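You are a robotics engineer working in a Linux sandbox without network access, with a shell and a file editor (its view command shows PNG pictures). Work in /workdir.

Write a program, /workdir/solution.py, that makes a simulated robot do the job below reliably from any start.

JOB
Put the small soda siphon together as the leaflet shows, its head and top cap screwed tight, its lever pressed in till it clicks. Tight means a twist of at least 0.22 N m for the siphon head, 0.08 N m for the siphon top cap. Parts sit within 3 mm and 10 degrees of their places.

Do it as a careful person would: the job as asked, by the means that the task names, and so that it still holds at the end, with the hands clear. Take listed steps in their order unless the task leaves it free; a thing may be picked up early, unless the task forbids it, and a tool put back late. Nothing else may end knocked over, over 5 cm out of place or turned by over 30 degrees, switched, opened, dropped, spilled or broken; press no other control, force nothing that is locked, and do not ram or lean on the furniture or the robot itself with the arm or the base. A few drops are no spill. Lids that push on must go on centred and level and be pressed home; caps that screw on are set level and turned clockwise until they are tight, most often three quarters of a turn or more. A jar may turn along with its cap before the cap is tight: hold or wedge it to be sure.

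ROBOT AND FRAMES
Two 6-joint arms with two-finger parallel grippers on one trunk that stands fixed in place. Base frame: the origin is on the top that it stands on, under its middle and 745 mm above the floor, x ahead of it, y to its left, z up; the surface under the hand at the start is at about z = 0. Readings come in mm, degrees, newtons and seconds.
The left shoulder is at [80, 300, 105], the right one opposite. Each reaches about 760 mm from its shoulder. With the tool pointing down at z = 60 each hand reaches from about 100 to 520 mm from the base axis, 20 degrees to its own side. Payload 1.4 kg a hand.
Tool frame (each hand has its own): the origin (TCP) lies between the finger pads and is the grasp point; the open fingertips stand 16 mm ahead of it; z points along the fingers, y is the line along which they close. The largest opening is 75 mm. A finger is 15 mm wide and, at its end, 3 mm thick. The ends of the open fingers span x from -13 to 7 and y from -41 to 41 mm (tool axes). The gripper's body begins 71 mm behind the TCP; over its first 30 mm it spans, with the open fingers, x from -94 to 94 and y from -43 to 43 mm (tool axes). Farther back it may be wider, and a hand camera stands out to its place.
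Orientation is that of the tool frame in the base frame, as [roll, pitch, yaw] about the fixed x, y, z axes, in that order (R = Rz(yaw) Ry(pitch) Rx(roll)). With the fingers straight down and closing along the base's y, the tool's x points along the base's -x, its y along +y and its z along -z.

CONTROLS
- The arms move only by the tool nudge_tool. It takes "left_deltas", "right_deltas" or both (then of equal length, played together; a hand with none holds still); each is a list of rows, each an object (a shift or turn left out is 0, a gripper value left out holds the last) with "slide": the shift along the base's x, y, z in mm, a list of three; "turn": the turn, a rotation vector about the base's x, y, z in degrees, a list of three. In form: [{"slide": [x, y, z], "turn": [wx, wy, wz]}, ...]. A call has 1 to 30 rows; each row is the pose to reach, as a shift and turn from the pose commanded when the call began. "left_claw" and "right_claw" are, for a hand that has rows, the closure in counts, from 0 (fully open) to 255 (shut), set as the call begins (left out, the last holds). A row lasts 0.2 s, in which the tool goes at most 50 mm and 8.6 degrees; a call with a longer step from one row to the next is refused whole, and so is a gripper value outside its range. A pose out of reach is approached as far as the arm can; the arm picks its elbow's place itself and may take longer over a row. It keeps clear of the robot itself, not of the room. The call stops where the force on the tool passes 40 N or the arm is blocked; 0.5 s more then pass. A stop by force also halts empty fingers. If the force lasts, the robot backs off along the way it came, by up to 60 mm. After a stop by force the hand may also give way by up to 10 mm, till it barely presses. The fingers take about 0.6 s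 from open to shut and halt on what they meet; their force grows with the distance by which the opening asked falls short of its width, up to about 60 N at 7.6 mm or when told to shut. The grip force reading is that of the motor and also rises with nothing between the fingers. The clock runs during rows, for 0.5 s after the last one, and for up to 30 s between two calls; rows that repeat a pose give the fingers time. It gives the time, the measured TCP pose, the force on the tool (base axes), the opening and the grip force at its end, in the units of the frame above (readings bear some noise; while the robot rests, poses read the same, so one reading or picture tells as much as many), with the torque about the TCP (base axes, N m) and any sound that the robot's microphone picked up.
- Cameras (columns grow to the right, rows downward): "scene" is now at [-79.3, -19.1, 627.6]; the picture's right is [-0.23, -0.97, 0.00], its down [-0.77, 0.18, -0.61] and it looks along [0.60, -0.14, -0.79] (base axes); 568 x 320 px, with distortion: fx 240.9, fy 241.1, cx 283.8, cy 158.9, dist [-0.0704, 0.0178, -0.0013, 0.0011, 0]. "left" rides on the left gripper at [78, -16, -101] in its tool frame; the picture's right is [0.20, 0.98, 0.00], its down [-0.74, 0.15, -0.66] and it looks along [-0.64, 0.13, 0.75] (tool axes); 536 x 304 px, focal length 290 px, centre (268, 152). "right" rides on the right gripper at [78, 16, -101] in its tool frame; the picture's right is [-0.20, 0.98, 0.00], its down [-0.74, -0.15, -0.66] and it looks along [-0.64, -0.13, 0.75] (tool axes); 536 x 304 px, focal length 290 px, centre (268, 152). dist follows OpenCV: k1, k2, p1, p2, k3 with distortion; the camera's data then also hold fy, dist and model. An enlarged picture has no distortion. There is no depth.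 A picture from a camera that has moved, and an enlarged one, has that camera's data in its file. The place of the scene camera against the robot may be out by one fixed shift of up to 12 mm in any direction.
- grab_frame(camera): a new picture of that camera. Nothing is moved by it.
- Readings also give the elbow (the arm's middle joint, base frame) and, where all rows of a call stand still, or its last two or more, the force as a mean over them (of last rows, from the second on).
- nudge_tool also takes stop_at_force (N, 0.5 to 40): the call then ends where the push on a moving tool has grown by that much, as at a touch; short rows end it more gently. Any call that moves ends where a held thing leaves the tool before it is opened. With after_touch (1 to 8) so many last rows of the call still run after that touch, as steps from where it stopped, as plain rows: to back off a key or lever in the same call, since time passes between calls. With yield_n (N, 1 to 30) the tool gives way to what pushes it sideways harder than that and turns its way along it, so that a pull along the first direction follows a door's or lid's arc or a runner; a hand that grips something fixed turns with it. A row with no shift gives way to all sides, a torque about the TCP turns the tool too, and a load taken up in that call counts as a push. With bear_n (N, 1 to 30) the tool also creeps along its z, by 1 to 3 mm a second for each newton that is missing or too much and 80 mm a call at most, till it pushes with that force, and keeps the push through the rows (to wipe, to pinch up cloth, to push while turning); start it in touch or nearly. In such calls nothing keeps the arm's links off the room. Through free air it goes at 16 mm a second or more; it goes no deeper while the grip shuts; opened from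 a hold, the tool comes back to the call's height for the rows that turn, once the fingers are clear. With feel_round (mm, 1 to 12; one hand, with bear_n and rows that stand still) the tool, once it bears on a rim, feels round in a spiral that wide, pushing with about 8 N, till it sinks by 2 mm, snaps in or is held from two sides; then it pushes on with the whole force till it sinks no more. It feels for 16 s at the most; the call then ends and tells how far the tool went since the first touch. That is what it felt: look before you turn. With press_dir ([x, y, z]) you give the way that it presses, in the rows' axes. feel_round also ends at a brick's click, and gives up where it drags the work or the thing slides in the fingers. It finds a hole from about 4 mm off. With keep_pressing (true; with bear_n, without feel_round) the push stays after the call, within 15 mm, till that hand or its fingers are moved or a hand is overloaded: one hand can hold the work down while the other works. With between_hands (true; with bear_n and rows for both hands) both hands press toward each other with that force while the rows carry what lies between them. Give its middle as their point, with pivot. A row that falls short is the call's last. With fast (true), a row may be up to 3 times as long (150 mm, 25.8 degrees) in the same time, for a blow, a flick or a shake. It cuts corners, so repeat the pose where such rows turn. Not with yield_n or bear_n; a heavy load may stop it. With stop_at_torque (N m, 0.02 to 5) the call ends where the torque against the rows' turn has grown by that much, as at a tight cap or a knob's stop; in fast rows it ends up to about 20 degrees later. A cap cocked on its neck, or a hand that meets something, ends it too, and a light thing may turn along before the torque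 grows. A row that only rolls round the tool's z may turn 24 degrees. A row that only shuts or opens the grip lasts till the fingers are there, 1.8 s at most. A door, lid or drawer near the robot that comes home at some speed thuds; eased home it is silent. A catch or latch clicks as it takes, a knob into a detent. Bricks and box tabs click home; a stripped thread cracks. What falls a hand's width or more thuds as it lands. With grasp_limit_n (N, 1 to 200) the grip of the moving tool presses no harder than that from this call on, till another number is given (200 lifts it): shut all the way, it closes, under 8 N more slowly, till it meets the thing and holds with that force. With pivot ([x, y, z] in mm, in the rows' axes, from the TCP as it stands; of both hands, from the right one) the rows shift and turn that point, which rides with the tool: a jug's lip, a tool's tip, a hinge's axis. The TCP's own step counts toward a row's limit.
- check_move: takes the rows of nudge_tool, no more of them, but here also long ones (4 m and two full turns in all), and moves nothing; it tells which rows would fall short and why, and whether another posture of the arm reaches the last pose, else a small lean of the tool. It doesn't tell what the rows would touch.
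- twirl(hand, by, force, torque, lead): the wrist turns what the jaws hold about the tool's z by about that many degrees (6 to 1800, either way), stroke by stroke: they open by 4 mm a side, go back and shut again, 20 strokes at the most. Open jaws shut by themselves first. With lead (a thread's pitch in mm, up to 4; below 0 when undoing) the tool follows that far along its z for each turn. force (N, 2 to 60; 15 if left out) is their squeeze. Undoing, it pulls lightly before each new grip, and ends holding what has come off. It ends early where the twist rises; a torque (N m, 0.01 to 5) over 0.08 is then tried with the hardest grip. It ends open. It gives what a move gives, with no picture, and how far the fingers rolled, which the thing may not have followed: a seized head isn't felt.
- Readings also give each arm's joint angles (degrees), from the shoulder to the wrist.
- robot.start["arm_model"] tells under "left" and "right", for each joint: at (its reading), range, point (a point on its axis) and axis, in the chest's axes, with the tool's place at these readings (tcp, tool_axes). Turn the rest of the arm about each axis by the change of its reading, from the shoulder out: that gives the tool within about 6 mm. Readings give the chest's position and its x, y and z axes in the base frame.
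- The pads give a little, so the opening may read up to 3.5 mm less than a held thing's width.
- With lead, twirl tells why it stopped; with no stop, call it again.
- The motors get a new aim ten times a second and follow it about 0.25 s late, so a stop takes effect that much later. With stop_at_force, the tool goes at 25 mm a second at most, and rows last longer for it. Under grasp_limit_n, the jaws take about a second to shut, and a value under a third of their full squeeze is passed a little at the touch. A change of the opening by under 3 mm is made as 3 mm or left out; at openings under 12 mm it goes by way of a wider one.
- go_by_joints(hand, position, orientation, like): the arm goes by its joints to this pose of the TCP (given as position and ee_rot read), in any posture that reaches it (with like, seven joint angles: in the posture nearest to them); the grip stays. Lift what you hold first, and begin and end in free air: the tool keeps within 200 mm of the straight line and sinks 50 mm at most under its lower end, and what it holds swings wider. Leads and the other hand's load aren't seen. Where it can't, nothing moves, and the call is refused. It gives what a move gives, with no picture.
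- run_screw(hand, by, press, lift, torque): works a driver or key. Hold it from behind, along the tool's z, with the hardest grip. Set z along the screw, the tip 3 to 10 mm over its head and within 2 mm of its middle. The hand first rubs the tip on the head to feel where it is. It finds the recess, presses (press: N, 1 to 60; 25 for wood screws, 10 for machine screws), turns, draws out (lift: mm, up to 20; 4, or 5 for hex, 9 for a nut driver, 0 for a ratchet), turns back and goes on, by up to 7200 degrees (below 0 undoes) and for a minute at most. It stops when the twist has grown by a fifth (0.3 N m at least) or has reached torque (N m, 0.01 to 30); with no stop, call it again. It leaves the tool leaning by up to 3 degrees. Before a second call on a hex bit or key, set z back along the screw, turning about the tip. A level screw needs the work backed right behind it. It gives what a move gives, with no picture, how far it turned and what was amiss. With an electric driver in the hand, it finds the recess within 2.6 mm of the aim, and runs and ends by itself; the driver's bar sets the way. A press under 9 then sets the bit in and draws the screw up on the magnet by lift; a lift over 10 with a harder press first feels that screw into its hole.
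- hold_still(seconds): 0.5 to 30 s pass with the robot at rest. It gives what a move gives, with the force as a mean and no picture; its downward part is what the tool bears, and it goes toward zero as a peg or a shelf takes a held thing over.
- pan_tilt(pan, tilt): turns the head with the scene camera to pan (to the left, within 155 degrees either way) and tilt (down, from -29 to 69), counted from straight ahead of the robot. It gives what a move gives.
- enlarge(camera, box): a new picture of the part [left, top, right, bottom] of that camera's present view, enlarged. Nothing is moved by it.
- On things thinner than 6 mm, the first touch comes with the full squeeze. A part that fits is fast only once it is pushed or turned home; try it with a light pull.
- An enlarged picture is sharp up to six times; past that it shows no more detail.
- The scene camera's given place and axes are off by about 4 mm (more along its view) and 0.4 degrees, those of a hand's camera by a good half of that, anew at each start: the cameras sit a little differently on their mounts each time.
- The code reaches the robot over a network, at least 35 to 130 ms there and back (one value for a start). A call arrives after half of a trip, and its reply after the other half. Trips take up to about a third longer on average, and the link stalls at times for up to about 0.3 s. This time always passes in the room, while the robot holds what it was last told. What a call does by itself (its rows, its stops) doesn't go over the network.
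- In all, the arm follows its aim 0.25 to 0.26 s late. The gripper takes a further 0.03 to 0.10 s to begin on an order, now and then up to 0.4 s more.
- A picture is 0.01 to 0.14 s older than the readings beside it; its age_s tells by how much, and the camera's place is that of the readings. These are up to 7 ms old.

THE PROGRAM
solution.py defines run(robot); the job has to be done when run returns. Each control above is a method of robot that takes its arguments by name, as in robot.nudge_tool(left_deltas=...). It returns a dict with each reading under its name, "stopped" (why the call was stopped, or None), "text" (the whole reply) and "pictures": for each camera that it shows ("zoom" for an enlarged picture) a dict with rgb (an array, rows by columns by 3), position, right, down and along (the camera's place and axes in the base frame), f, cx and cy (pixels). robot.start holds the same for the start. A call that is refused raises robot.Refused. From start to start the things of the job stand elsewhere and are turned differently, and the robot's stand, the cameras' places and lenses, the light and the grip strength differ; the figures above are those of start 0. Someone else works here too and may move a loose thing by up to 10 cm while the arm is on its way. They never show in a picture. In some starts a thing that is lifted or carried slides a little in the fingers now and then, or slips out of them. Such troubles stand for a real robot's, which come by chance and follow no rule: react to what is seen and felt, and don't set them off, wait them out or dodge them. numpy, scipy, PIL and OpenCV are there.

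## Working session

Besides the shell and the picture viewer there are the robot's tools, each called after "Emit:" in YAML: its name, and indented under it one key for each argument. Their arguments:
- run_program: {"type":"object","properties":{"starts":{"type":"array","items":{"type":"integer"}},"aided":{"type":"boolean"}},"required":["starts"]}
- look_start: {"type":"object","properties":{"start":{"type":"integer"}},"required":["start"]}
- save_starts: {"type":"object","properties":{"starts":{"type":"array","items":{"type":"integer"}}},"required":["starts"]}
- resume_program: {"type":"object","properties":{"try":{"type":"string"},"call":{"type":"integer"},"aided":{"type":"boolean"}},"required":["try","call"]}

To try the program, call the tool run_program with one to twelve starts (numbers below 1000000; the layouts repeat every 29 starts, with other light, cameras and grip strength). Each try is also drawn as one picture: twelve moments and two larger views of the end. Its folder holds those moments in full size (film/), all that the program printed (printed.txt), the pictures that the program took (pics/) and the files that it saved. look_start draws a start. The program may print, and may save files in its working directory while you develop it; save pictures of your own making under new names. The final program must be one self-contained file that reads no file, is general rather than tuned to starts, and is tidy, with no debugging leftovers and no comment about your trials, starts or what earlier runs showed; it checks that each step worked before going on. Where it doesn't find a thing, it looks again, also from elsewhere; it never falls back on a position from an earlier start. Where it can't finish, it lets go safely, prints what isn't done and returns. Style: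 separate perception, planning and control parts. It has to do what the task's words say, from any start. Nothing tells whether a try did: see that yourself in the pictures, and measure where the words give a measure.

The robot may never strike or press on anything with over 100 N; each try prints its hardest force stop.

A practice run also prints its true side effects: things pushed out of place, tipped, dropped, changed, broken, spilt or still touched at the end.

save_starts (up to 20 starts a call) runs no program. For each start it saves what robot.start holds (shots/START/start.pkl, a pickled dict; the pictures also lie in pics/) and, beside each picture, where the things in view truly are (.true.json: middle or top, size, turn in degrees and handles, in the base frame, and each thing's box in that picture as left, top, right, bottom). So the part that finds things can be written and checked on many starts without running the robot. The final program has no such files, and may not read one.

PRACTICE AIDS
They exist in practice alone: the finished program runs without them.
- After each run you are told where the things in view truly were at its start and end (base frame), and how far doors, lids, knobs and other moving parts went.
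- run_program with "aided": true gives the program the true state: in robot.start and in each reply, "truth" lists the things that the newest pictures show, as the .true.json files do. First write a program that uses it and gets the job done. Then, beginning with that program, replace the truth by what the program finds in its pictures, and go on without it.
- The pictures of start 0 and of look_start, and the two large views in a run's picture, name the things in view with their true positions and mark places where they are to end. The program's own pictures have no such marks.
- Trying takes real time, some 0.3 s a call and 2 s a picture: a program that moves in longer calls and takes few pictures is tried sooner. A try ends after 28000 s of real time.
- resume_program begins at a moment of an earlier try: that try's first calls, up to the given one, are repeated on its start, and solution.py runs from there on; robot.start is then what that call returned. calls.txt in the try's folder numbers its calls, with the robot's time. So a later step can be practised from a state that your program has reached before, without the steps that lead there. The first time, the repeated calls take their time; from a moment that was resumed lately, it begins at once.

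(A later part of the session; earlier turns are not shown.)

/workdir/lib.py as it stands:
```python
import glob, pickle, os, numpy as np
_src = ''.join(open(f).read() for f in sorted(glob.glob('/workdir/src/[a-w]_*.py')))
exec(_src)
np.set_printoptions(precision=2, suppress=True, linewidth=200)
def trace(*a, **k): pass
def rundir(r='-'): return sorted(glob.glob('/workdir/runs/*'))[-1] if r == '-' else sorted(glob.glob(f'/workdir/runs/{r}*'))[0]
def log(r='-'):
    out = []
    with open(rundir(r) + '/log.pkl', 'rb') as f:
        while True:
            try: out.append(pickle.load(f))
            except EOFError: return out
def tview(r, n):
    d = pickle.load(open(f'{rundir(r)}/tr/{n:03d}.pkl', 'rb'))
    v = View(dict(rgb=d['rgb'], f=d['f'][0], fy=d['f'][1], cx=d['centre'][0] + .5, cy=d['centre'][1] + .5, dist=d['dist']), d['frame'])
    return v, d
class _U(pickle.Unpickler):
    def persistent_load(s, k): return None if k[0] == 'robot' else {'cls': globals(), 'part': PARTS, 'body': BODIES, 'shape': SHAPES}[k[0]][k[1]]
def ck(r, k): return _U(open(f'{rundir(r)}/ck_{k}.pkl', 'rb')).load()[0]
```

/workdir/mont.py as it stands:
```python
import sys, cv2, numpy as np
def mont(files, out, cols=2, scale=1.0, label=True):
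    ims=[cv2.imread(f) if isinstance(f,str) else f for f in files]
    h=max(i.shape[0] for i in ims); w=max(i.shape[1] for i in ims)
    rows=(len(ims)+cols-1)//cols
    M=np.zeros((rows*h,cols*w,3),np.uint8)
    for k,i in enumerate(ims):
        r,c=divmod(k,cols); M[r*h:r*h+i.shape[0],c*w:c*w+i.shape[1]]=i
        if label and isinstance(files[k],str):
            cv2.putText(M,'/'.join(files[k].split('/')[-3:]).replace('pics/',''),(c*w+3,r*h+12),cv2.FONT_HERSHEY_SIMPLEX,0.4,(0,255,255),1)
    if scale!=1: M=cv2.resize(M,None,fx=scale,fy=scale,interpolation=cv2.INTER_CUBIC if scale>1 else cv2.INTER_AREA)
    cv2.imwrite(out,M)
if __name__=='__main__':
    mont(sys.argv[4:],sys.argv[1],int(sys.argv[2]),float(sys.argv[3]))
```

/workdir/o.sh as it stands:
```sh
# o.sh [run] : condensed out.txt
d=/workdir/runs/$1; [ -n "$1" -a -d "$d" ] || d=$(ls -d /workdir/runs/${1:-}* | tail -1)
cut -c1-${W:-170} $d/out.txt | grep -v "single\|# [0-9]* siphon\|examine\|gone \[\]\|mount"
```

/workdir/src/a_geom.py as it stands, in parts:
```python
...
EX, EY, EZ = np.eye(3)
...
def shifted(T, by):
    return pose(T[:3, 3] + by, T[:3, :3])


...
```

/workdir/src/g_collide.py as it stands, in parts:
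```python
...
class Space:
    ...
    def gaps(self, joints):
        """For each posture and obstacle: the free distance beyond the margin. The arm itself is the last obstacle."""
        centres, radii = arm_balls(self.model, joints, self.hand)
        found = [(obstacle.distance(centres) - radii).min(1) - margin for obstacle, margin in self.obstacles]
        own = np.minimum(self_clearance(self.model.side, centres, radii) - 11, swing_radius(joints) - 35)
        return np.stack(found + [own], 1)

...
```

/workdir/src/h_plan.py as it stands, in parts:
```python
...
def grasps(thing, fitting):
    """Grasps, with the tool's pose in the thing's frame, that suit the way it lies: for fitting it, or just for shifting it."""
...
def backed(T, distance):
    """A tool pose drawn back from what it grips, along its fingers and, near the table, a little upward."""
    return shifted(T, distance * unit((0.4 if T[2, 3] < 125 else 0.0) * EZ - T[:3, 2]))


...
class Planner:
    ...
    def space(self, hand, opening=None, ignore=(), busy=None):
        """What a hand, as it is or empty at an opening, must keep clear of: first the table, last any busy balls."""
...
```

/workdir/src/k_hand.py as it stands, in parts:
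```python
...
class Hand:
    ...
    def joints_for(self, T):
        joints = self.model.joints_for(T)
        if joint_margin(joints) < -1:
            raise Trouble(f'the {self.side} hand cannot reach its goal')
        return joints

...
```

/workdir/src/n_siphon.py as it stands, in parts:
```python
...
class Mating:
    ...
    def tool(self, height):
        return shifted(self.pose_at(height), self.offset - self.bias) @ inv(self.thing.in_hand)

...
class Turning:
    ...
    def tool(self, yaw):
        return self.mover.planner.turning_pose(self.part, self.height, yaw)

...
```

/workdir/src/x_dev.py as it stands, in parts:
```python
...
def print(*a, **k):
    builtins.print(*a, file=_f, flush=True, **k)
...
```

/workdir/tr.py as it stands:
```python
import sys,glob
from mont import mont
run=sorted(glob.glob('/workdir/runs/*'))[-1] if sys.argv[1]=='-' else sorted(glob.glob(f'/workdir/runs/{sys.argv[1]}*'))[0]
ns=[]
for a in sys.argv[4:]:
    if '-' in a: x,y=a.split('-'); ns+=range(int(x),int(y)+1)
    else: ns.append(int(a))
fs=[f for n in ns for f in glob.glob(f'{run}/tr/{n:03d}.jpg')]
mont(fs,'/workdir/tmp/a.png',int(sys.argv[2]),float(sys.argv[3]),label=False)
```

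```bash
cd /workdir && W=170 sh o.sh 053_start5 | awk '/STEP 3 /,/STEP 4 /' | head -120
```

```text
===== STEP 3 put the tube in place: call 145 clock 166.1 real 148 cpu 24
approach tube right 38 merit 46 lean 70 [59.06 31.47 77.07  0.62 12.55  1.11]
  # 46 sight tube 0.68 n87 [410.49 213.57  11.6 ] axis [-0.  0.]
  # 47 sight tube 0.70 n118 [412.66 210.96  11.5 ] axis [-0.02  0.01]
at grasp t178.2 right p [408.2  203.74 181.53] lag [-2.12  0.08  1.53] E [ 1.08  0.77 -0.44  0.15] F [-7.5 -9.3 -1.9] M [-0.02  0.06 -0.13] w 43.3 0.1 None {}
lifted t183.6 right p [407.71 203.42 240.66] lag [-0.3  -0.43 -0.99] E [0.22 0.32 0.06 0.  ] F [-2.5 -3.7 -2.6] M [ 0.05 -0.03 -0.01] w 20.3 27.0 None {}
  # 48 inspect tube 0.85 n102 [413.12 213.93  71.33] axis [ 0.52 -0.15]
   in hand change [-0.17 -0.14  0.52] [-2.01 -0.24  3.28]
  # 49 inspect tube 0.82 n102 [382.33 -57.44 204.47] axis [-0.06  0.52]
   in hand change [ 0.03  0.22 -0.12] [-0.56 -0.14  0.87]
  # 50 sight bottle 0.75 n136 [382.38 -60.34   1.51] axis [-0.78  0.46]
  hover 0 [ -1.72   0.32 196.12]
   compare [-1.28 -0.98 -1.78] [ 0.18 -0.67  0.03] [0.72 0.82]
  foot [ -3.    -0.66 194.34] bias [-3.23 -1.5  -1.78]
  hover 0 [ -0.89  -0.53 191.8 ]
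   compare [ 0.32 -0.13  0.05] [ 0.06 -0.06  0.  ] [0.74 0.82]
  foot [ -0.57  -0.66 191.85] bias [-3.08 -1.8  -1.73]
  hover 1 [ -0.17  -0.28 192.42]
descend 185 foot [ -0.87  -0.39 185.88] t203.5 right p [371.63 -66.4  356.81] lag [-0.35  0.52 -0.92] E [0.37 0.3  0.33 0.01] F [1.7 1.7 1.6] M [-0.04  0.06 -0.05] w 20.3
descend 35 foot [ 0.86  1.44 38.18] t208.4 right p [371.38 -66.35 208.89] lag [-0.67  0.18  4.36] E [ 2.19  1.47 -1.07  0.01] F [2.4 2.7 2.8] M [-0.02  0.   -0.06] w 20.3
  hover 6 [ -0.47   0.7  193.1 ]
descend 185 foot [  2.3    2.63 189.15] t233.6 right p [371.8  -65.82 359.74] lag [-0.57  1.14  4.81] E [ 0.69  0.09 -0.49  0.1 ] F [1.  0.2 2.8] M [-0.12  0.15 -0.02] w 
  hover 1 [ -0.38   0.18 193.4 ]
descend 185 foot [  2.37   2.01 189.26] t240.9 right p [371.77 -66.34 359.84] lag [-0.62  1.45  4.63] E [ 0.57  0.   -0.52  0.13] F [2.4 2.4 6.7] M [-0.01  0.07 -0.02] w 
  hover 0 [ -0.23  -0.04 193.58]
   compare [-0.15 -3.52 -2.04] [-1.24 -0.06  0.  ] [0.16 0.74]
   compare [  1.62 -10.22  -2.77] [-0.92  2.14 -0.01] [0.44 0.78]
  foot [  1.4  -10.26 190.82] bias [ 4.75 -9.33 -4.63]
  hover 0 [  0.03  -0.7  193.46]
   compare [-6.49  6.07  2.75] [-0.3  -0.    0.01] [0.72 0.58]
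  foot [ -6.46   5.37 196.21] bias [-1.74 -2.39 -1.89]
  hover 0 [ -0.78  -0.2  192.76]
   compare [-1.17  1.86 -0.69] [-0.02 -0.14 -0.  ] [0.68 0.7 ]
  foot [ -1.95   1.66 192.07] bias [-3.31 -0.47 -2.58]
  hover 2 [  0.1    0.52 193.06]
descend 185 foot [  1.11  -0.65 184.75] t262.7 right p [373.19 -67.97 355.96] lag [-0.47  1.7  -2.18] E [ 0.06 -0.46  0.33  0.14] F [1.5 0.9 2.1] M [0.01 0.05 0.05] w 20.
descend 35 foot [ 2.34  1.55 38.  ] t267.7 right p [372.35 -67.88 208.95] lag [-1.25  1.3   3.95] E [ 2.05  0.7  -0.98  0.13] F [-0.6 -0.1  1.7] M [ 0.02  0.04 -0.01] w 2
  hover 3 [  0.5   -0.04 194.54]
descend 185 foot [  2.68   0.62 188.35] t285.9 right p [372.73 -68.45 359.31] lag [ 0.25 -0.17  6.16] E [ 0.8   0.46 -0.49  0.02] F [2.2 3.1 6.7] M [-0.12  0.18 -0.08] w 
  hover 5 [  0.31   0.53 194.06]
descend 185 foot [  1.69   1.83 188.47] t302.7 right p [371.85 -67.75 359.42] lag [-0.48  1.32  4.33] E [ 0.64  0.19 -0.32  0.07] F [2.9 1.5 6.8] M [-0.18  0.19  0.06] w 
  hover 0 [ -0.62   0.32 193.55]
   compare [ 3.21 -6.37 -2.36] [-1.69  0.45  0.02] [0.19 0.6 ]
   compare [-1.64 -1.8  -1.79] [-0.14  0.05  0.  ] [0.15 0.18]
   compare [-1.74 -5.9  -2.13] [-1.81  0.37  0.03] [0.62 0.17]
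  hover 0 [ -1.01   0.24 192.85]
descend 185 foot [  0.45   1.85 188.49] t314.4 right p [370.62 -67.75 359.44] lag [-1.07  1.51  4.45] E [ 0.88  0.24 -0.36  0.07] F [1.2 0.6 6.4] M [-0.12  0.18  0.08] w 
  hover 5 [ -0.89   0.57 192.59]
descend 185 foot [  1.33   2.27 188.16] t331.2 right p [370.75 -67.84 359.02] lag [-1.12  1.4   4.57] E [ 0.8   0.05 -0.47  0.09] F [-0.7 -1.  -1.6] M [0.   0.02 0.05] w 
  hover 2 [ -0.82   0.46 192.47]
descend 185 foot [  0.24  -0.21 187.58] t340.9 right p [371.07 -68.38 358.66] lag [-1.33  1.45  3.36] E [ 1.26  0.46 -0.13  0.13] F [0.5 0.1 1.3] M [-0.04  0.09  0.01] w 
  hover 0 [  0.28  -0.32 192.93]
   compare [-5.71 -8.46 -0.07] [-2.79  0.05 -0.01] [0.11 0.76]
  hover 0 [ -0.3   -0.74 194.28]
descend 185 foot [  0.48  -0.02 185.73] t352.2 right p [371.92 -67.95 356.85] lag [-1.02  2.35  0.94] E [ 0.76 -0.1   0.11  0.21] F [3.6 2.7 6.5] M [-0.09  0.09 -0.03] w 
descend 35 foot [ 1.12  1.27 38.36] t357.2 right p [371.62 -67.82 209.36] lag [-0.81  1.81  4.9 ] E [ 2.48  1.09 -0.87  0.16] F [-0.9 -0.3  1.5] M [0.   0.06 0.02] w 20.1
  hover 4 [ -0.17  -1.1  193.33]
descend 185 foot [ -0.35  -1.52 183.42] t377.4 right p [372.09 -68.43 354.67] lag [-0.39  1.74 -1.96] E [-0.09  0.26  0.46 -0.01] F [1.1 0.3 1.9] M [-0.05  0.03 -0.01] w 
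descend 35 foot [ 4.45  1.86 42.75] t382.4 right p [373.01 -68.68 213.5 ] lag [0.38 1.48 9.15] E [ 2.39  1.75 -1.39 -0.  ] F [-0.8 -0.2  1.6] M [ 0.    0.02 -0.05] w 20.1
  hover 0 [  0.25  -1.12 192.97]
descend 185 foot [  0.43  -1.27 185.15] t392.3 right p [372.82 -68.91 356.36] lag [ 0.63  0.74 -1.33] E [-0.22  0.1   0.42 -0.04] F [0.9 0.5 1.8] M [-0.03  0.   -0.02] w 
descend 35 foot [ 5.18  2.89 43.43] t397.3 right p [373.07 -68.21 214.09] lag [-0.14  2.55  9.72] E [ 2.27  1.38 -1.53  0.06] F [1.4 0.6 4.5] M [-0.02  0.01  0.01] w 20.1
  hover 0 [  0.22  -0.49 193.36]
  hover 1 [  1.09  -0.46 192.75]
descend 185 foot [  1.27  -0.46 185.24] t416.0 right p [373.55 -67.99 356.45] lag [-0.35  1.25 -1.34] E [-0.04  0.17  0.32 -0.02] F [1.3 0.5 2.3] M [-0.03  0.    0.  ] w 
descend 35 foot [ 7.51  5.11 46.02] t421.0 right p [374.53 -66.8  216.54] lag [ 0.68  2.05 12.05] E [ 2.25  1.67 -1.77 -0.03] F [0.  0.5 2.3] M [-0.05  0.01 -0.01] w 20.1
  hover 0 [  1.16  -0.46 192.83]
descend 185 foot [  0.05  -1.2  184.86] t431.7 right p [372.41 -68.8  356.07] lag [-1.55  0.53 -0.72] E [ 0.58  0.58  0.13 -0.04] F [2.9 0.7 3.4] M [-0.08  0.04  0.04] w 
descend 35 foot [ 9.85  6.84 49.64] t436.7 right p [375.24 -66.36 219.9 ] lag [ 1.09  2.83 15.41] E [ 2.34  1.63 -2.14 -0.02] F [0.2 0.5 2.4] M [-0.02 -0.05 -0.01] w 20.1
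  hover 0 [  0.41  -0.3  192.64]
descend 185 foot [  1.03   0.09 184.26] t447.4 right p [373.19 -67.74 355.45] lag [-0.63  1.25 -0.81] E [ 0.1   0.22  0.24 -0.05] F [2.  0.8 2.3] M [-0.09  0.12 -0.03] w 
descend 35 foot [10.25  7.63 49.73] t452.4 right p [375.64 -65.56 219.99] lag [ 1.4   3.54 15.41] E [ 1.84  1.22 -1.9  -0.  ] F [-0.1  0.5  2.6] M [0.02 0.02 0.  ] w 20.1
  hover 0 [  0.11  -0.14 194.03]
  hover 1 [ -0.11   0.42 193.33]
descend 185 foot [ -0.81   1.89 183.77] t471.8 right p [371.22 -65.83 354.95] lag [-1.24  2.08 -1.17] E [0.22 0.27 0.26 0.05] F [1.2 0.7 1.4] M [-0.03  0.02  0.01] w 20.1
descend 35 foot [ 8.04  9.58 50.86] t476.8 right p [372.88 -64.34 221.  ] lag [ 0.58  3.5  16.96] E [ 3.2   1.97 -2.46  0.1 ] F [-0.8  1.   3.3] M [-0.03 -0.01 -0.02] w 2
  hover 1 [  0.06   0.3  192.46]
descend 185 foot [ -0.47   0.35 185.96] t489.1 right p [371.98 -67.32 357.17] lag [-0.98  1.29 -0.24] E [0.62 0.35 0.25 0.05] F [1.  1.  2.8] M [-0.04  0.02 -0.02] w 20.1
descend 35 foot [ 9.79  8.3  50.75] t494.1 right p [374.59 -65.53 220.89] lag [ 1.74  2.92 16.93] E [ 2.44  1.42 -2.22  0.08] F [-0.8 -0.4  3.1] M [0.03 0.01 0.  ] w 20.1
  hover 0 [ -0.4    0.42 192.67]
descend 185 foot [ -0.23   0.39 184.08] t504.9 right p [371.86 -67.35 355.27] lag [-0.94  0.74 -0.33] E [0.57 0.32 0.13 0.1 ] F [3.7 2.7 6.7] M [-0.08  0.05 -0.06] w 20.1
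descend 35 foot [10.42  9.16 51.64] t509.9 right p [375.16 -64.61 221.78] lag [ 2.06  3.76 17.71] E [ 2.29  1.2  -2.09  0.13] F [-0.6 -0.3  2.8] M [-0.03  0.03  0.01] w 2
Trouble: the tube does not go in
  # 97 inspect tube 0.49 n100 [354.87 -86.48 211.88] axis [9.24 8.77]
   in hand change [ 0.34 13.15 -2.16] [ 1.09  0.03 -0.64]
  # 98 inspect tube 0.62 n96 [365.6  -82.55 204.85] axis [5.03 6.93]
   in hand change [-0.    8.06  1.26] [ 1.11  0.47 -1.59]
  # 99 sight bottle 0.70 n140 [382.62 -58.25   0.75] axis [0.17 0.56]
  hover 0 [  0.07   0.44 197.18]
Trouble: the tube cannot be seen over the siphon
  # 110 inspect tube 0.75 n93 [364.64 -80.52 202.48] axis [6.31 7.83]
   in hand change [0.3  9.31 1.9 ] [ 0.15  0.24 -1.31]
  # 111 inspect tube 0.74 n92 [373.17 -60.33 209.17] axis [3.9  0.69]
   in hand change [0.18 3.81 0.74] [-1.23 -0.4   1.71]
  # 112 sight bottle 0.71 n137 [382.21 -59.14   1.12] axis [0.07 0.54]
  hover 1 [ -0.73  -0.03 197.52]
   compare [6.29 2.73 0.44] [ 0.04 -0.96  0.01] [0.71 0.76]
  foot [  5.56   2.7  197.96] bias [3.49 2.63 0.43]
  hover 0 [ -0.11   0.05 192.54]
   compare [ 0.48 -0.3  -0.71] [-0.14 -0.08  0.01] [0.7 0.8]
  foot [  0.37  -0.25 191.83] bias [ 3.74  2.74 -0.29]
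  hover 4 [ -0.12   0.   193.05]
descend 185 foot [ -0.31  -0.63 184.83] t571.0 right p [369.37 -66.69 347.63] lag [-1.94  1.28  2.34] E [ 3.91 -2.98  0.45  0.89] F [-0.3  0.6  1.2] M [-0.06  0.03  0.05]
descend 35 foot [ 1.34  1.96 37.21] t576.1 right p [368.79 -66.32 199.78] lag [-1.2   3.12  6.5 ] E [ 1.16 -5.   -0.57  0.97] F [-0.4  0.6  1.6] M [-0.06  0.01  0.03] w 2
  hover 0 [  0.25   0.09 192.73]
descend 185 foot [  0.07  -0.82 185.14] t586.0 right p [369.78 -67.07 347.93] lag [-1.63  1.09  2.57] E [ 3.15 -2.08  0.5   0.65] F [ 0.5 -0.3  1.7] M [-0.05  0.05  0.03]
descend 35 foot [ 0.88  1.32 38.11] t591.0 right p [368.36 -67.   200.69] lag [-1.34  1.99  7.35] E [ 0.74 -3.15 -0.17  0.59] F [-0.4 -0.4  1.5] M [-0.06  0.03 -0.03] w 2
  hover 4 [  0.05   0.33 192.51]
descend 185 foot [  0.34   0.93 185.98] t611.4 right p [368.99 -65.58 348.7 ] lag [-0.98  0.56  3.76] E [ 1.19 -0.98  0.23  0.26] F [ 0.2 -0.7  1.6] M [-0.05  0.07  0.02]
descend 35 foot [ 1.54  0.27 36.89] t616.4 right p [368.58 -67.11 199.47] lag [-1.03  1.1   5.49] E [ 1.23 -2.63 -0.41  0.57] F [-0.8 -0.3  1.4] M [-0.06  0.02 -0.04] w 2
  # 122 seated tube 0.66 n106 [384.44 -63.32  24.8 ] axis [-0.51  1.68]
seated tube (array([ 1.32, -4.72, -0.2 ]), array([-0.51,  1.68]))
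===== STEP 4 put the head in place: call 451 clock 621.7 real 382 cpu 41
```

```bash
cd /workdir && W=150 sh o.sh 053_start12 | awk '/STEP 4 /,0' | grep -v "hover\|in hand change" | head -150
```

```text
===== STEP 4 put the head in place: call 217 clock 286.4 real 230 cpu 49
  # 70 sight head 0.72 n336 [639.41 417.9   25.14] axis [-49.93 -24.35]
approach head left 4 merit 32 lean -64 [ 10.68  37.04  87.05  14.9   -2.2  -15.01]
  # 71 sight head 0.73 n402 [639.58 417.59  25.88] axis [-49.97 -24.28]
  # 72 sight head 0.70 n517 [638.95 417.59  25.25] axis [-50.08 -24.18]
at grasp t306.1 left p [590.29 395.37  18.41] lag [ 3.77 -1.19  1.5 ] E [-0.61  0.39  0.3  -0.03] F [-7.3 -1.6 -0.7] M [ 0.03 -0.06  0.  ] w 43.6 0.0 
lifted t310.1 left p [589.24 395.96  38.79] lag [-0.59 -0.64 -4.52] E [-0.66 -0.16  1.95 -0.01] F [ 2.2 -0.1 -2. ] M [ 0.   -0.01 -0.04] w 24.8 56.8 N
  # 73 inspect head 0.63 n343 [638.22 417.92  45.36] axis [-50.49 -23.69]
  # 74 inspect head 0.70 n352 [341.79 -40.04 218.1 ] axis [-0.09  1.33]
  # 75 sight bottle 0.35 n308 [334.81 -42.38  -3.72] axis [ 1.9  -0.16]
  # 76 sight bottle 0.74 n254 [340.13 -40.66  -0.21] axis [0.26 0.59]
   compare [2.93 1.85 0.67] [-0.2  -0.04  0.08] [0.13 0.08]
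   compare [2.68 1.68 0.52] [-0.51  0.31  0.38] [0.18 0.09]
   compare [1.67 1.78 1.25] [-0.03  0.13 -0.  ] [0.13 0.16]
   compare [1.67 1.83 1.12] [0.11 0.3  0.59] [0.11 0.17]
Trouble: the head cannot be seen over the siphon
  # 89 inspect head 0.69 n350 [341.72 -39.38 211.64] axis [-0.  -0.2]
  # 90 inspect head 0.64 n347 [399.95  88.87  52.33] axis [-52.29  19.23]
put down t351.9 left p [353.2  107.13  19.51] lag [ 2.18 -1.69  3.69] E [ 1.22 -0.66 -1.16 -0.01] F [-0.1 -0.5  1.6] M [0.03 0.07 0.07] w 25.1 57.1 No
  # 91 sight head 0.73 n384 [403.69  88.44  26.85] axis [-52.31  18.77]
Trouble: the head cannot be fitted as it is held
  # 92 sight head 0.69 n378 [403.73  87.97  26.39] axis [-52.25  19.01]
approach head left 20 merit 41 lean -64 [-36.78   1.33 134.78   5.52 -11.21 -12.5 ]
  # 93 sight head 0.69 n407 [404.54  89.81  27.18] axis [-52.36  18.53]
  # 94 sight head 0.69 n526 [403.78  88.59  26.6 ] axis [-52.25  18.86]
at grasp t370.9 left p [353.3  106.15  20.23] lag [ 1.72 -2.67  1.19] E [ 0.43  0.25 -0.01 -0.12] F [ 2.3 -2.1 -0.7] M [-0.05 -0.04 -0.04] w 43.9 0.1 
lifted t374.8 left p [353.16 107.13  41.53] lag [-0.92 -0.15 -3.61] E [-0.91  0.27  2.62 -0.02] F [ 0.   0.2 -2.3] M [-0.02 -0.03 -0.03] w 24.8 56.8 N
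  # 95 inspect head 0.60 n343 [403.1   88.88  47.56] axis [-52.32  19.09]
  # 96 inspect head 0.61 n346 [384.56  73.45  55.13] axis [-9.56 54.79]
put down t385.4 left p [372.89 127.15  21.79] lag [ 1.08 -1.13  3.  ] E [ 0.27 -0.42 -0.16 -0.09] F [-0.9  2.7 -0.2] M [ 0.03  0.07 -0.09] w 24.8 56.7
  # 97 sight head 0.66 n385 [381.37  76.47  27.05] axis [-9.84 54.58]
Trouble: the head cannot be fitted as it is held
  # 98 sight head 0.71 n410 [381.63  76.42  26.65] axis [-10.    54.64]
approach head left 8 merit 38 lean -64 [-18.66  10.77 121.37  26.29  33.59  54.8 ]
  # 99 sight head 0.67 n407 [381.24  76.41  26.68] axis [-9.9  54.59]
  # 100 sight head 0.65 n524 [381.24  76.21  27.05] axis [-9.82 54.62]
at grasp t403.6 left p [371.71 129.28  20.43] lag [1.19 1.06 1.92] E [ 0.46 -0.89 -1.87  0.07] F [1.6 0.1 1.5] M [-0.03  0.04  0.01] w 43.6 0.0 None {
lifted t407.1 left p [371.63 129.53  41.91] lag [-0.28  0.08 -3.31] E [ 0.01  0.43  2.17 -0.01] F [-0.1  0.2 -2.1] M [ 0.02 -0.03 -0.05] w 24.8 57.5 N
  # 101 inspect head 0.63 n345 [380.73  76.73  47.81] axis [-9.57 54.9 ]
  # 102 inspect head 0.68 n351 [342.96 -39.01 217.03] axis [0.26 0.68]
  # 103 sight bottle 0.34 n314 [334.44 -39.88  -0.78] axis [ 1.85 -0.67]
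  # 104 sight bottle 0.73 n254 [340.84 -40.72  -0.46] axis [0.08 0.72]
   compare [4.   1.82 0.99] [-0.02  0.14  0.34] [0.78 0.18]
   compare [3.99 1.82 0.99] [-0.03  0.14  0.33] [0.78 0.19]
   compare [4.03 1.78 1.01] [-0.06  0.17  0.17] [0.77 0.26]
   compare [4.04 1.77 0.97] [-0.07  0.17  0.18] [0.77 0.26]
Trouble: the head cannot be seen over the siphon
  # 117 inspect head 0.69 n350 [341.77 -40.43 210.73] axis [0.59 0.36]
  # 118 inspect head 0.69 n349 [342.53 -39.16 214.15] axis [ 0.09 -0.11]
  # 119 sight bottle 0.38 n293 [335.55 -39.01  -1.03] axis [ 1.86 -0.56]
  # 120 sight bottle 0.71 n258 [339.75 -40.36   0.11] axis [0.21 0.66]
   compare [4.02 1.81 0.74] [-0.03 -0.06 -1.3 ] [0.78 0.24]
   compare [4.03 1.81 0.69] [-0.03 -0.04 -1.33] [0.78 0.24]
Trouble: the head cannot be seen over the siphon
  # 133 inspect head 0.69 n351 [341.92 -40.06 213.18] axis [-0.09  0.13]
  # 134 inspect head 0.68 n350 [342.03 -38.32 214.24] axis [0.27 0.38]
  # 135 sight bottle 0.39 n284 [335.26 -40.47  -3.35] axis [ 1.9 -0.4]
  # 136 sight bottle 0.72 n258 [341.01 -41.07  -0.41] axis [0.13 0.74]
   compare [2.11 1.79 0.51] [-0.37  0.09 -0.03] [0.19 0.09]
   compare [2.08 1.8  0.82] [-0.34 -0.04 -0.14] [0.19 0.09]
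   compare [4.05 2.09 0.99] [ 0.04  0.14 -1.83] [0.79 0.25]
   compare [4.05 2.09 0.99] [ 0.04  0.14 -1.81] [0.79 0.25]
Trouble: the head cannot be seen over the siphon
  # 149 inspect head 0.65 n345 [380.18  73.1   56.29] axis [-9.51 54.88]
put down t487.4 left p [374.76 128.19  22.21] lag [1.59 0.02 3.07] E [ 0.62 -1.1  -0.73 -0.04] F [-0.5 -0.8  0.7] M [ 0.1  -0.01  0.07] w 24.8 57.7 No
  # 150 sight head 0.66 n385 [383.07  77.04  26.9 ] axis [-9.36 54.67]
Not done: put the head in place; screw the head tight; put the plunger in place; put the lever in place; put the spring in place; put the cap in place
```

```bash
cd /workdir && W=150 sh o.sh 053_start7 | awk '/STEP 7 /,0' | grep -v "hover\|in hand change" | head -60; cat src/a_geom.py
```

```text
===== STEP 7 put the lever in place: call 343 clock 479.7 real 443 cpu 59
lever merits [-99 -99 -99 -99 -99 -99 -99 -99 -99 -99 -99 -99 -99 -99 -99 -99 -99 -99 -99 -99 -99 -99 -99 -99 -99 -99 -99 -99 -99 -99 -99 -99 -99 -99 
Trouble: there is no way to grip the lever
  gone ['lever']
  # 100 sight lever 0.75 n186 [  48.53 -169.83   -0.12] axis [0.47 1.92]
lever merits [-99 -99 -99 -99 -99 -99 -99 -99 -99 -99 -99 -99 -99 -99 -99 -99 -99 -99 -99 -99 -99 -99 -99 -99 -99 -99 -99 -99 -99 -99 -99 -99 -99 -99 
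Trouble: there is no way to grip the lever
lever merits [-99 -99 -99 -99 -99 -99 -99 -99 -99 -99 -99 -99 -99 -99 -99 -99 -99 -99 -99 -99 -99 -99 -99 -99 -99 -99 -99 -99 -99 -99 -99 -99 -99 -99 
Trouble: there is no way to grip the lever
lever merits [-99 -99 -99 -99 -99 -99 -99 -99 -99 -99 -99 -99 -99 -99 -99 -99 -99 -99 -99 -99 -99 -99 -99 -99 -99 -99 -99 -99 -99 -99 -99 -99 -99 -99 
Trouble: there is no way to grip the lever
lever merits [-99 -99 -99 -99 -99 -99 -99 -99 -99 -99 -99 -99 -99 -99 -99 -99 -99 -99 -99 -99 -99 -99 -99 -99 -99 -99 -99 -99 -99 -99 -99 -99 -99 -99 
Trouble: there is no way to grip the lever
lever merits [-99 -99 -99 -99 -99 -99 -99 -99 -99 -99 -99 -99 -99 -99 -99 -99 -99 -99 -99 -99 -99 -99 -99 -99 -99 -99 -99 -99 -99 -99 -99 -99 -99 -99 
Trouble: there is no way to grip the lever
Not done: put the lever in place; put the spring in place; put the cap in place; screw the cap tight; take the hands clear
import collections
import contextlib
import copy
import functools
import itertools
import math

import cv2
import numpy as np
from scipy import ndimage
from scipy.spatial.transform import Rotation

# =====================================================================================
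# Geometry: poses are 4 x 4 matrices, lengths are millimetres, angles are degrees
# =====================================================================================

SIDES = ('left', 'right')
EX, EY, EZ = np.eye(3)


def other(side):
    return 'right' if side == 'left' else 'left'


def unit(v):
    v = np.asarray(v, float)
    return v / max(np.linalg.norm(v), 1e-12)


def norm(v):
    return float(np.linalg.norm(v))


def wrap(angle):
    return (angle + 180.0) % 360.0 - 180.0


def cross(a, b):
    return np.array([a[1] * b[2] - a[2] * b[1], a[2] * b[0] - a[0] * b[2], a[0] * b[1] - a[1] * b[0]])


def rot(vector):
    """The rotation matrix of a rotation vector."""
    return cv2.Rodrigues(np.radians(np.asarray(vector, float)))[0]


def rotvec(matrix):
    return Rotation.from_matrix(matrix[:3, :3]).as_rotvec(degrees=True)


def rot_x(angle):
    c, s = math.cos(math.radians(angle)), math.sin(math.radians(angle))
    return np.array([[1, 0, 0], [0, c, -s], [0, s, c]])


def rot_y(angle):
    c, s = math.cos(math.radians(angle)), math.sin(math.radians(angle))
    return np.array([[c, 0, s], [0, 1, 0], [-s, 0, c]])


def rot_z(angle):
    c, s = math.cos(math.radians(angle)), math.sin(math.radians(angle))
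    return np.array([[c, -s, 0], [s, c, 0], [0, 0, 1]])


def pose(position=(0, 0, 0), rotation=None):
    T = np.eye(4)
    T[:3, 3] = position
    if rotation is not None:
        T[:3, :3] = rotation
    return T


def inv(T):
    return pose(-T[:3, :3].T @ T[:3, 3], T[:3, :3].T)


def apply(T, points):
    return np.asarray(points, float) @ T[:3, :3].T + T[:3, 3]


def shifted(T, by):
    return pose(T[:3, 3] + by, T[:3, :3])


def turned(T, rotation, about):
    """T turned by a rotation matrix about a point."""
    return pose(about + rotation @ (T[:3, 3] - about), rotation @ T[:3, :3])


def angle_between(a, b):
    return math.degrees(math.atan2(norm(cross(a, b)), float(np.dot(a, b))))


def align(a, b):
    """The smallest rotation that takes direction a to direction b."""
    axis = cross(unit(a), unit(b))
    if norm(axis) < 1e-9:
        if np.dot(a, b) > 0:
            return np.eye(3)
        axis = cross(a, EX if abs(unit(a)[0]) < 0.9 else EY)
    return rot(unit(axis) * angle_between(a, b))


def heading(v):
    return math.degrees(math.atan2(v[1], v[0]))


def direction(angle):
    return np.array([math.cos(math.radians(angle)), math.sin(math.radians(angle)), 0.0])


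def gap(A, B):
    """Distance and angle between two poses."""
    cosine = (np.trace(A[:3, :3].T @ B[:3, :3]) - 1) / 2
    return norm(A[:3, 3] - B[:3, 3]), math.degrees(math.acos(min(1.0, max(-1.0, cosine))))


def blend(A, B, t):
    turn = rotvec(B[:3, :3] @ A[:3, :3].T)
    return pose(A[:3, 3] + t * (B[:3, 3] - A[:3, 3]), rot(turn * t) @ A[:3, :3])


def hand_rotation(yaw, lean):
    """Fingers that close level and lean from straight down toward the heading yaw."""
    return rot_z(yaw) @ rot_y(180.0 - lean)


# =====================================================================================
# Kinematics: joints are (swing, shoulder, elbow, wrist pitch, wrist yaw, roll)
# =====================================================================================

ARM_BASE = {'left': np.array([60.0, 300.0, 105.0]), 'right': np.array([60.0, -300.0, 105.0])}
SHOULDER_OUT, UPPER_ARM, WRIST_LINK = 20.0, 264.0, 74.0
FOREARM, FOREARM_BEND = math.hypot(60, 245), math.degrees(math.atan2(60, 245))
WRIST_TO_TCP = np.array([44.0, 0.0, 166.3])
JOINT_LOW = np.array([-148.0, -88.0, 2.0, -88.0, -88.0, -118.0])
JOINT_HIGH = np.array([148.0, 118.0, 175.0, 88.0, 88.0, 118.0])
JOINT_SPRING = np.radians([80.0, 80.0, 80.0, 10.0, 10.0, 10.0])
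JOINT_FRICTION = np.array([0.3, 0.45, 0.45, 0.05, 0.04, 0.04])


def joint_frames(side, q):
    """Frames at the shoulder, the elbow, the wrist's pitch joint, the wrist's middle and the TCP."""
    swing = rot_z(q[0])
    shoulder = pose(ARM_BASE[side] + swing[:, 0] * SHOULDER_OUT, swing @ rot_y(q[1]))
    elbow = pose(apply(shoulder, (0, 0, UPPER_ARM)), swing @ rot_y(q[1] + q[2]))
    pitch = pose(apply(elbow, (-60, 0, 245)), swing @ rot_y(q[1] + q[2] + q[3]))
    wrist = pose(apply(pitch, (0, 0, WRIST_LINK)), pitch[:3, :3] @ rot_x(q[4]))
    tool = wrist[:3, :3] @ rot_z(q[5])
    return shoulder, elbow, pitch, wrist, pose(wrist[:3, 3] + tool @ WRIST_TO_TCP, tool)


def forward(side, q):
    return joint_frames(side, q)[-1]


def inverse(side, T):
    """The joint angles that reach a TCP pose, whatever their limits; None where the arm is too short."""
    w = T[:3, 3] - T[:3, :3] @ WRIST_TO_TCP - ARM_BASE[side]
    swing = heading(w)
    R = rot_z(-swing) @ T[:3, :3]
    yaw = math.degrees(math.asin(max(-1.0, min(1.0, -R[1, 2]))))
    pitch = math.degrees(math.atan2(R[0, 2], R[2, 2]))
    pitch += 360.0 if pitch < -60 else 0.0
    roll = math.degrees(math.atan2(R[1, 0], R[1, 1]))
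    out = math.hypot(w[0], w[1]) - SHOULDER_OUT - WRIST_LINK * math.sin(math.radians(pitch))
    up = w[2] - WRIST_LINK * math.cos(math.radians(pitch))
    cosine = (out * out + up * up - UPPER_ARM ** 2 - FOREARM ** 2) / (2 * UPPER_ARM * FOREARM)
    if abs(cosine) > 1:
        return None
    bend = math.acos(cosine)
    shoulder = math.degrees(math.atan2(out, up) - math.atan2(FOREARM * math.sin(bend), UPPER_ARM + FOREARM * cosine))
    elbow = math.degrees(bend) + FOREARM_BEND
    return np.array([swing, shoulder, elbow, pitch - shoulder - elbow, yaw, roll])


def levers(side, q, point):
    """Each joint's torque (N m) for a unit force (N) at a point of the tool's frame and for a unit torque, along x, y and z."""
    shoulder, elbow, pitch, wrist, tool = joint_frames(side, q)
    axes = np.array([EZ, shoulder[:3, 1], elbow[:3, 1], pitch[:3, 1], wrist[:3, 0], wrist[:3, 2]])
    centres = np.array([ARM_BASE[side]] + [F[:3, 3] for F in (shoulder, elbow, pitch, wrist, wrist)])
    return np.c_[np.cross(axes, apply(tool, point) - centres) / 1000, axes]


def joint_margin(q):
    """How far the nearest joint is from its limit, or the elbow from a straight arm."""
    if q is None:
        return -180.0
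    return float(min(np.min(q - JOINT_LOW), np.min(JOINT_HIGH - q), q[2] - FOREARM_BEND - 12.0))


def read_joints(side, reply):
    j = reply[side + '_joint angles']
    s = -1.0 if side == 'left' else 1.0
    return np.array([s * j[0], j[1], j[3], j[4], s * (j[5] - 90.0), s * j[6]])


def read_pose(side, reply):
    return pose(reply[side + '_position'], Rotation.from_euler('xyz', reply[side + '_ee_rot'], degrees=True).as_matrix())
```

```bash
cd /workdir && grep -n "^  # \(7[4-9]\|8[0-8]\) " runs/053_start12/out.txt | cut -c1-130; python3 tr.py 053_start12 3 0.55 75-86
```

```text
142:  # 74 inspect head 0.70 n352 [341.79 -40.04 218.1 ] axis [-0.09  1.33]
144:  # 75 sight bottle 0.35 n308 [334.81 -42.38  -3.72] axis [ 1.9  -0.16]
145:  # 76 sight bottle 0.74 n254 [340.13 -40.66  -0.21] axis [0.26 0.59]
147:  # 77 siphon left 0.56 n170 [336.69 -39.2   -2.1 ] axis [ 1.15 -0.75]
148:  # 78 single 0.76 n244 [341.39 -37.24 209.49] axis [ 0.07 -0.08]
149:  # 79 siphon right 0.63 n366 [342.88 -40.33  -0.21] axis [-0.53  0.53]
150:  # 80 single 0.58 n150 [346.15 -39.05 209.57] axis [ 0.71 -1.31]
152:  # 81 siphon right 0.63 n372 [343.25 -40.47  -0.21] axis [-0.56  0.43]
153:  # 82 single 0.58 n151 [346.15 -38.94 209.44] axis [ 0.8  -1.16]
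155:  # 83 siphon left 0.54 n172 [338.1  -38.88  -2.46] axis [ 1.03 -0.77]
156:  # 84 single 0.76 n241 [341.29 -37.17 209.81] axis [ 0.1  -0.19]
157:  # 85 siphon right 0.68 n349 [341.23 -40.22  -0.33] axis [0.05 0.44]
158:  # 86 single 0.61 n155 [346.05 -39.02 209.63] axis [ 0.61 -1.58]
160:  # 87 siphon right 0.67 n346 [341.09 -40.17  -0.45] axis [0.08 0.49]
161:  # 88 single 0.62 n155 [346.   -39.18 209.69] axis [ 0.6  -1.56]
```

View /workdir/tmp/a.png

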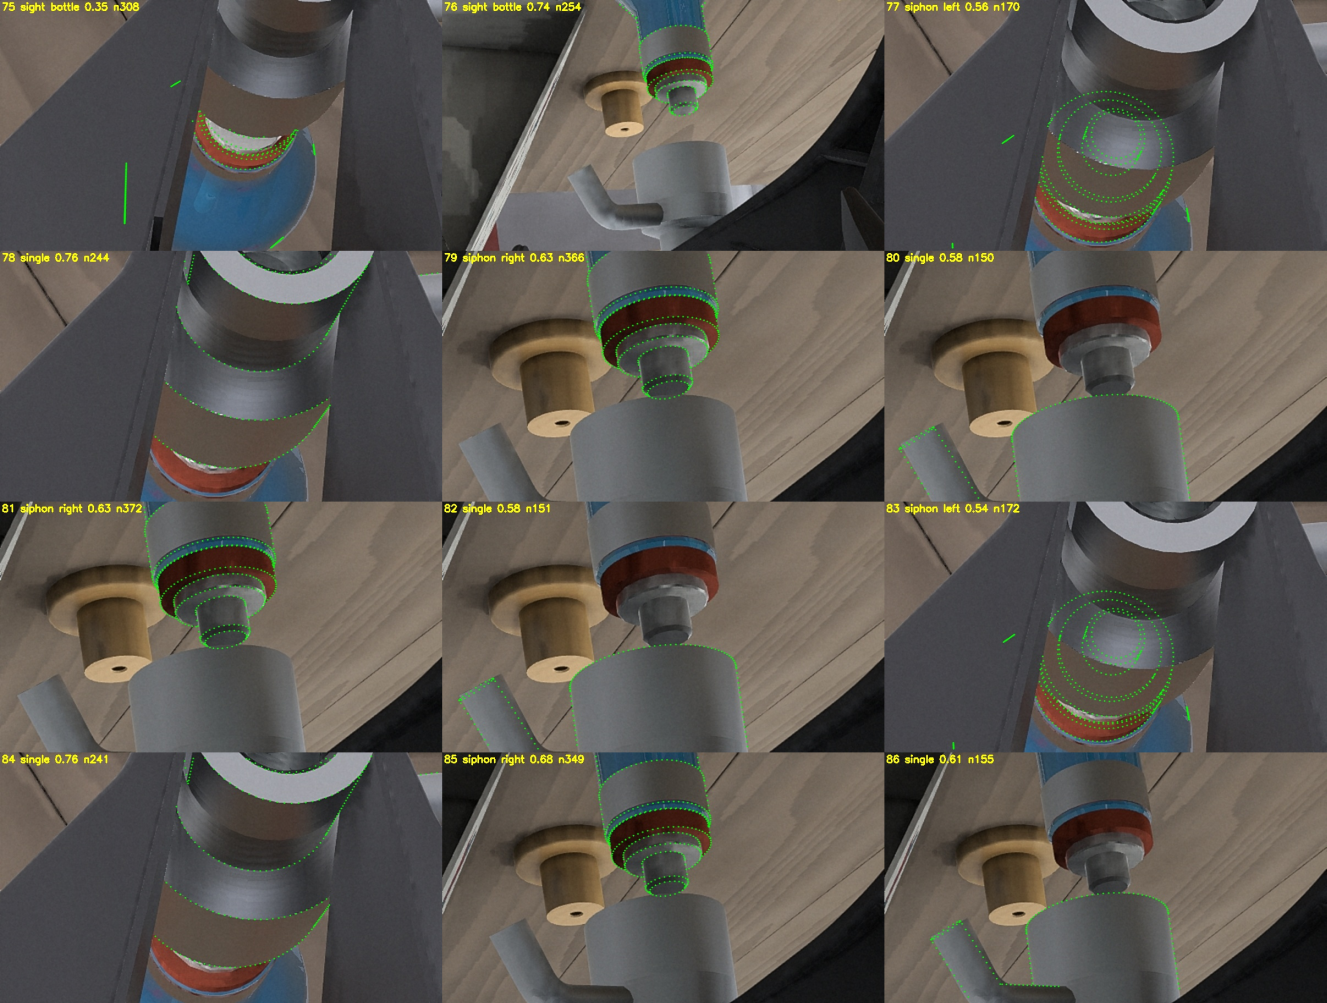

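```bash
cd /workdir && cat > t1.py <<'E'
from lib import *
m=ck('053_start7',7); P=m.planner; th=m.world.things['lever']
print(th.T, th.doubt, P.site)
for fitting in (True,False):
  cand=grasps(th,fitting); print(len(cand))
  for hand in m.hands.values():
    sp=P.space(hand,th.part.opening,('lever',))
    for g in cand:
        T=th.T@g.tool
        poses=[T, backed(T, 25), backed(T, 50), shifted(T, EZ * 25)]
        q=[hand.model.joints_for(x) for x in poses]
        mm=min(map(joint_margin,q))
        if mm>-15:
            G=sp.gaps(np.array(q))
            print(hand.side, g.lean, round(g.tool[0,0],1), 'margin',round(mm), q[0].round(), G.min(0).round(0))
E
python3 t1.py; ls runs/053_start7 runs/053_start7/film
```

```text
[[  -0.76    0.65   -0.     54.25]
 [  -0.65   -0.76    0.   -167.48]
 [   0.      0.      1.     -0.  ]
 [   0.      0.      0.      1.  ]] 6.0 [240.9   -0.32  -0.  ]
12
left 36 -0.8 margin 45 [-87.  35.  85.  34.  28.  46.] [  3. -15.   7.  73.  39.  43. -22. 205.  65. 273. 217.  81. 204.]
left 41 -0.8 margin 52 [-86.  33.  90.  27.  32.  45.] [  2.  -9.  11.  69.  46.  45. -21. 204.  58. 272. 207.  73. 210.]
left 47 -0.7 margin 49 [-84.  31.  97.  19.  37.  44.] [  2.  -0.  16.  66.  55.  46. -19. 202.  52. 272. 196.  67. 216.]
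left -36 0.8 margin -8 [ -80.   32.  101.   25.   30. -126.] [  1.  16.  32.  58.  74.  45. -18. 194.  25. 268. 217.  67. 212.]
left -41 0.8 margin -8 [ -78.   32.  105.   18.   35. -126.] [ -8.  21.  39.  58.  78.  45. -18. 193.  10. 267. 217.  58. 216.]
left -47 0.7 margin -10 [ -77.   33.  109.   10.   40. -128.] [-19.  27.  41.  58.  79.  45. -18. 192. -10. 266. 202.  49. 222.]
right 36 0.8 margin -5 [143. -34. 153.  66.  34. 105.] [  3. -40. 378.  88.  97. 324. -27.  13. 189. 453. 350. 182.  -4.]
right -36 0.8 margin 12 [ 71.   9. 136.  63. -18.  25.] [  1.  63. 259.  58.  79. 206. -18. 164.  -8. 265. 170.  67.  34.]
right 41 0.8 margin -13 [150. -29. 153.  68.  38. 115.] [  2. -32. 384.  93. 101. 330. -29.  33. 197. 463. 359. 191.  -4.]
right -41 0.8 margin 10 [ 69.  15. 134.  65. -19.  23.] [ -8.  63. 258.  58.  79. 202. -18. 166. -20. 249. 155.  55.  35.]
right -47 0.7 margin 8 [ 68.  21. 132.  67. -21.  20.] [-19.  63. 254.  58.  79. 197. -18. 167. -36. 232. 137.  40.  35.]
38
left 16 -1.0 margin 17 [-93.  48.  57.  61.  12.  45.] [  4. -35.   2.  77.   2.  34. -27. 213.  82. 272. 216. 121. 147.]
left 24 -0.9 margin 29 [-91.  42.  70.  50.  18.  46.] [  3. -28.   3.  73.  19.  39. -26. 210.  74. 273. 219. 103. 188.]
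left 32 -0.8 margin 40 [-88.  37.  80.  39.  25.  46.] [  3. -21.   5.  72.  33.  42. -23. 207.  71. 273. 220.  87. 199.]
left 40 -0.8 margin 50 [-86.  33.  89.  29.  31.  46.] [  2. -11.  10.  70.  45.  44. -21. 204.  60. 272. 209.  75. 209.]
left 48 -0.7 margin 48 [-84.  31.  97.  17.  38.  44.] [  2.   1.  17.  65.  57.  46. -19. 202.  51. 272. 194.  66. 217.]
left 56 -0.6 margin 41 [-81.  29. 105.   5.  45.  41.] [-11.  12.  26.  62.  66.  47. -18. 202.  31. 271. 184.  57. 222.]
left 64 -0.4 margin 34 [-79.  30. 112. -10.  51.  36.] [-32.  20.  36.  60.  69.  46. -18. 203.   4. 269. 180.  50. 213.]
left 72 -0.3 margin 27 [-78.  32. 118. -28.  57.  29.] [-53.  26.  41.  58.  69.  45. -18. 207.  -3. 267. 181.  50. 197.]
left -56 0.6 margin -14 [ -76.   35.  114.   -4.   48. -132.] [-35.  29.  41.  58.  79.  43. -18. 192. -18. 263. 175.  34. 216.]
left -48 0.7 margin -10 [ -77.   33.  110.    8.   41. -128.] [-21.  27.  41.  58.  79.  44. -18. 192. -13. 265. 199.  47. 222.]
left -40 0.8 margin -8 [ -79.   32.  104.   20.   34. -126.] [ -6.  20.  38.  58.  77.  45. -18. 193.  13. 267. 217.  60. 216.]
left -32 0.8 margin -7 [ -81.   33.   98.   30.   27. -125.] [  2.  12.  27.  58.  70.  45. -18. 195.  39. 268. 218.  71. 208.]
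left -24 0.9 margin -8 [ -83.   34.   91.   39.   20. -126.] [  3.   2.  19.  58.  61.  44. -18. 198.  63. 269. 218.  84. 199.]
left -16 1.0 margin -9 [ -85.   36.   84.   49.   13. -127.] [  3. -10.  14.  58.  49.  42. -18. 201.  90. 270. 218.  95. 188.]
left -8 1.0 margin -10 [ -87.   40.   74.   59.    6. -128.] [  4. -20.  13.  58.  35.  40. -20. 205. 114. 271. 217. 106. 176.]
left 0 1.0 margin -12 [ -90.   46.   63.   70.   -0. -130.] [  4. -29.   7.  60.  20.  36. -23. 209. 128. 270. 215. 118. 161.]
left 8 1.0 margin -15 [ -92.   53.   48.   82.   -6. -133.] [  4. -55.  -0.  64.   2.  23. -25. 213. 115. 267. 208. 132. 110.]
right -16 -1.0 margin -9 [152. -32. 154.  60.  13. -67.] [  3. -27. 396. 108. 123. 350. -30.  25. 157. 444. 347. 186.  -4.]
right -8 -1.0 margin 5 [141. -37. 154.  61.   6. -79.] [  4. -41. 384. 102. 113. 336. -27.   5. 139. 424. 327. 167.  -3.]
right 0 -1.0 margin 13 [128. -38. 152.  63.  -2. -92.] [  5. -54. 373.  96.  83. 322. -27.   1. 120. 404. 307. 147.  -3.]
right 8 -1.0 margin 10 [ 115.  -36.  151.   65.  -10. -105.] [  4. -48. 354.  90.  58. 310. -30.  17. 100. 384. 288. 127.  -3.]
right 16 -1.0 margin -4 [ 104.  -31.  149.   67.  -16. -118.] [  4. -36. 329.  85.  47. 293. -27.  45.  85. 367. 270. 107.  -4.]
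right -72 0.3 margin -2 [ 66.  47. 122.  79. -25.   8.] [-76.  63. 233.  58.  79. 174. -17. 172. -55. 168.  75.  18.  33.]
right -64 0.4 margin 1 [ 66.  39. 125.  75. -24.  12.] [-49.  63. 236.  58.  79. 181. -18. 171. -56. 194.  99.  21.  35.]
right -56 0.6 margin 5 [ 67.  31. 128.  71. -22.  16.] [-35.  63. 241.  58.  79. 193. -18. 169. -34. 211. 117.  25.  35.]
right -48 0.7 margin 8 [ 68.  22. 131.  68. -21.  19.] [-21.  63. 252.  58.  79. 197. -18. 168. -34. 230. 134.  38.  35.]
right -40 0.8 margin 11 [ 70.  14. 135.  65. -19.  23.] [ -6.  63. 258.  58.  79. 202. -18. 166. -16. 252. 158.  58.  35.]
right -32 0.8 margin 13 [ 72.   5. 138.  62. -17.  27.] [  2.  60. 261.  58.  78. 210. -18. 158.  -6. 279. 182.  71.  34.]
right -24 0.9 margin 15 [ 75.  -4. 141.  60. -14.  32.] [  3.  50. 269.  58.  77. 221. -18. 141.   9. 305. 207.  84.  34.]
right -16 1.0 margin 17 [ 78. -13. 144.  58. -11.  37.] [  3.  24. 279.  58.  67. 236. -18. 120.  36. 333. 235.  95.  30.]
right -8 1.0 margin 18 [ 84. -21. 146.  57.  -7.  43.] [  4.  -6. 291.  58.  57. 254. -20.  96.  69. 364. 266. 106.  24.]
right 0 1.0 margin 18 [ 90. -29. 149.  57.  -1.  50.] [  5. -33. 306.  60.  49. 274. -23.  65. 101. 393. 290. 118.  18.]
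right 8 1.0 margin 18 [ 99. -35. 151.  57.   6.  58.] [  4. -48. 325.  64.  48. 292. -25.  32. 135. 405. 302. 132.   9.]
right 16 1.0 margin 17 [110. -39. 152.  58.  14.  69.] [  4. -58. 348.  70.  57. 301. -28.   5. 157. 418. 315. 146.   3.]
right 24 0.9 margin 13 [123. -41. 153.  60.  23.  82.] [  3. -59. 364.  77.  76. 310. -30.  -4. 171. 432. 329. 161.  -2.]
right 32 0.8 margin 2 [136. -38. 153.  64.  31.  97.] [  3. -46. 373.  84.  94. 319. -27.   2. 183. 446. 343. 175.  -4.]
right 40 0.8 margin -11 [149. -31. 153.  68.  37. 113.] [  2. -35. 383.  92. 100. 329. -29.  28. 195. 461. 358. 189.  -4.]
runs/053_start7:
calls.txt
ck_1.pkl
ck_2.pkl
ck_3.pkl
ck_4.pkl
ck_5.pkl
ck_6.pkl
ck_7.pkl
film
film.png
log.pkl
out.txt
pics
printed.txt
solution.py
tr

runs/053_start7/film:
00_0s.png
01_36s.png
02_69s.png
03_103s.png
04_140s.png
05_172s.png
06_240s.png
07_297s.png
08_408s.png
09_489s.png
10_504s.png
11_513s.png
```

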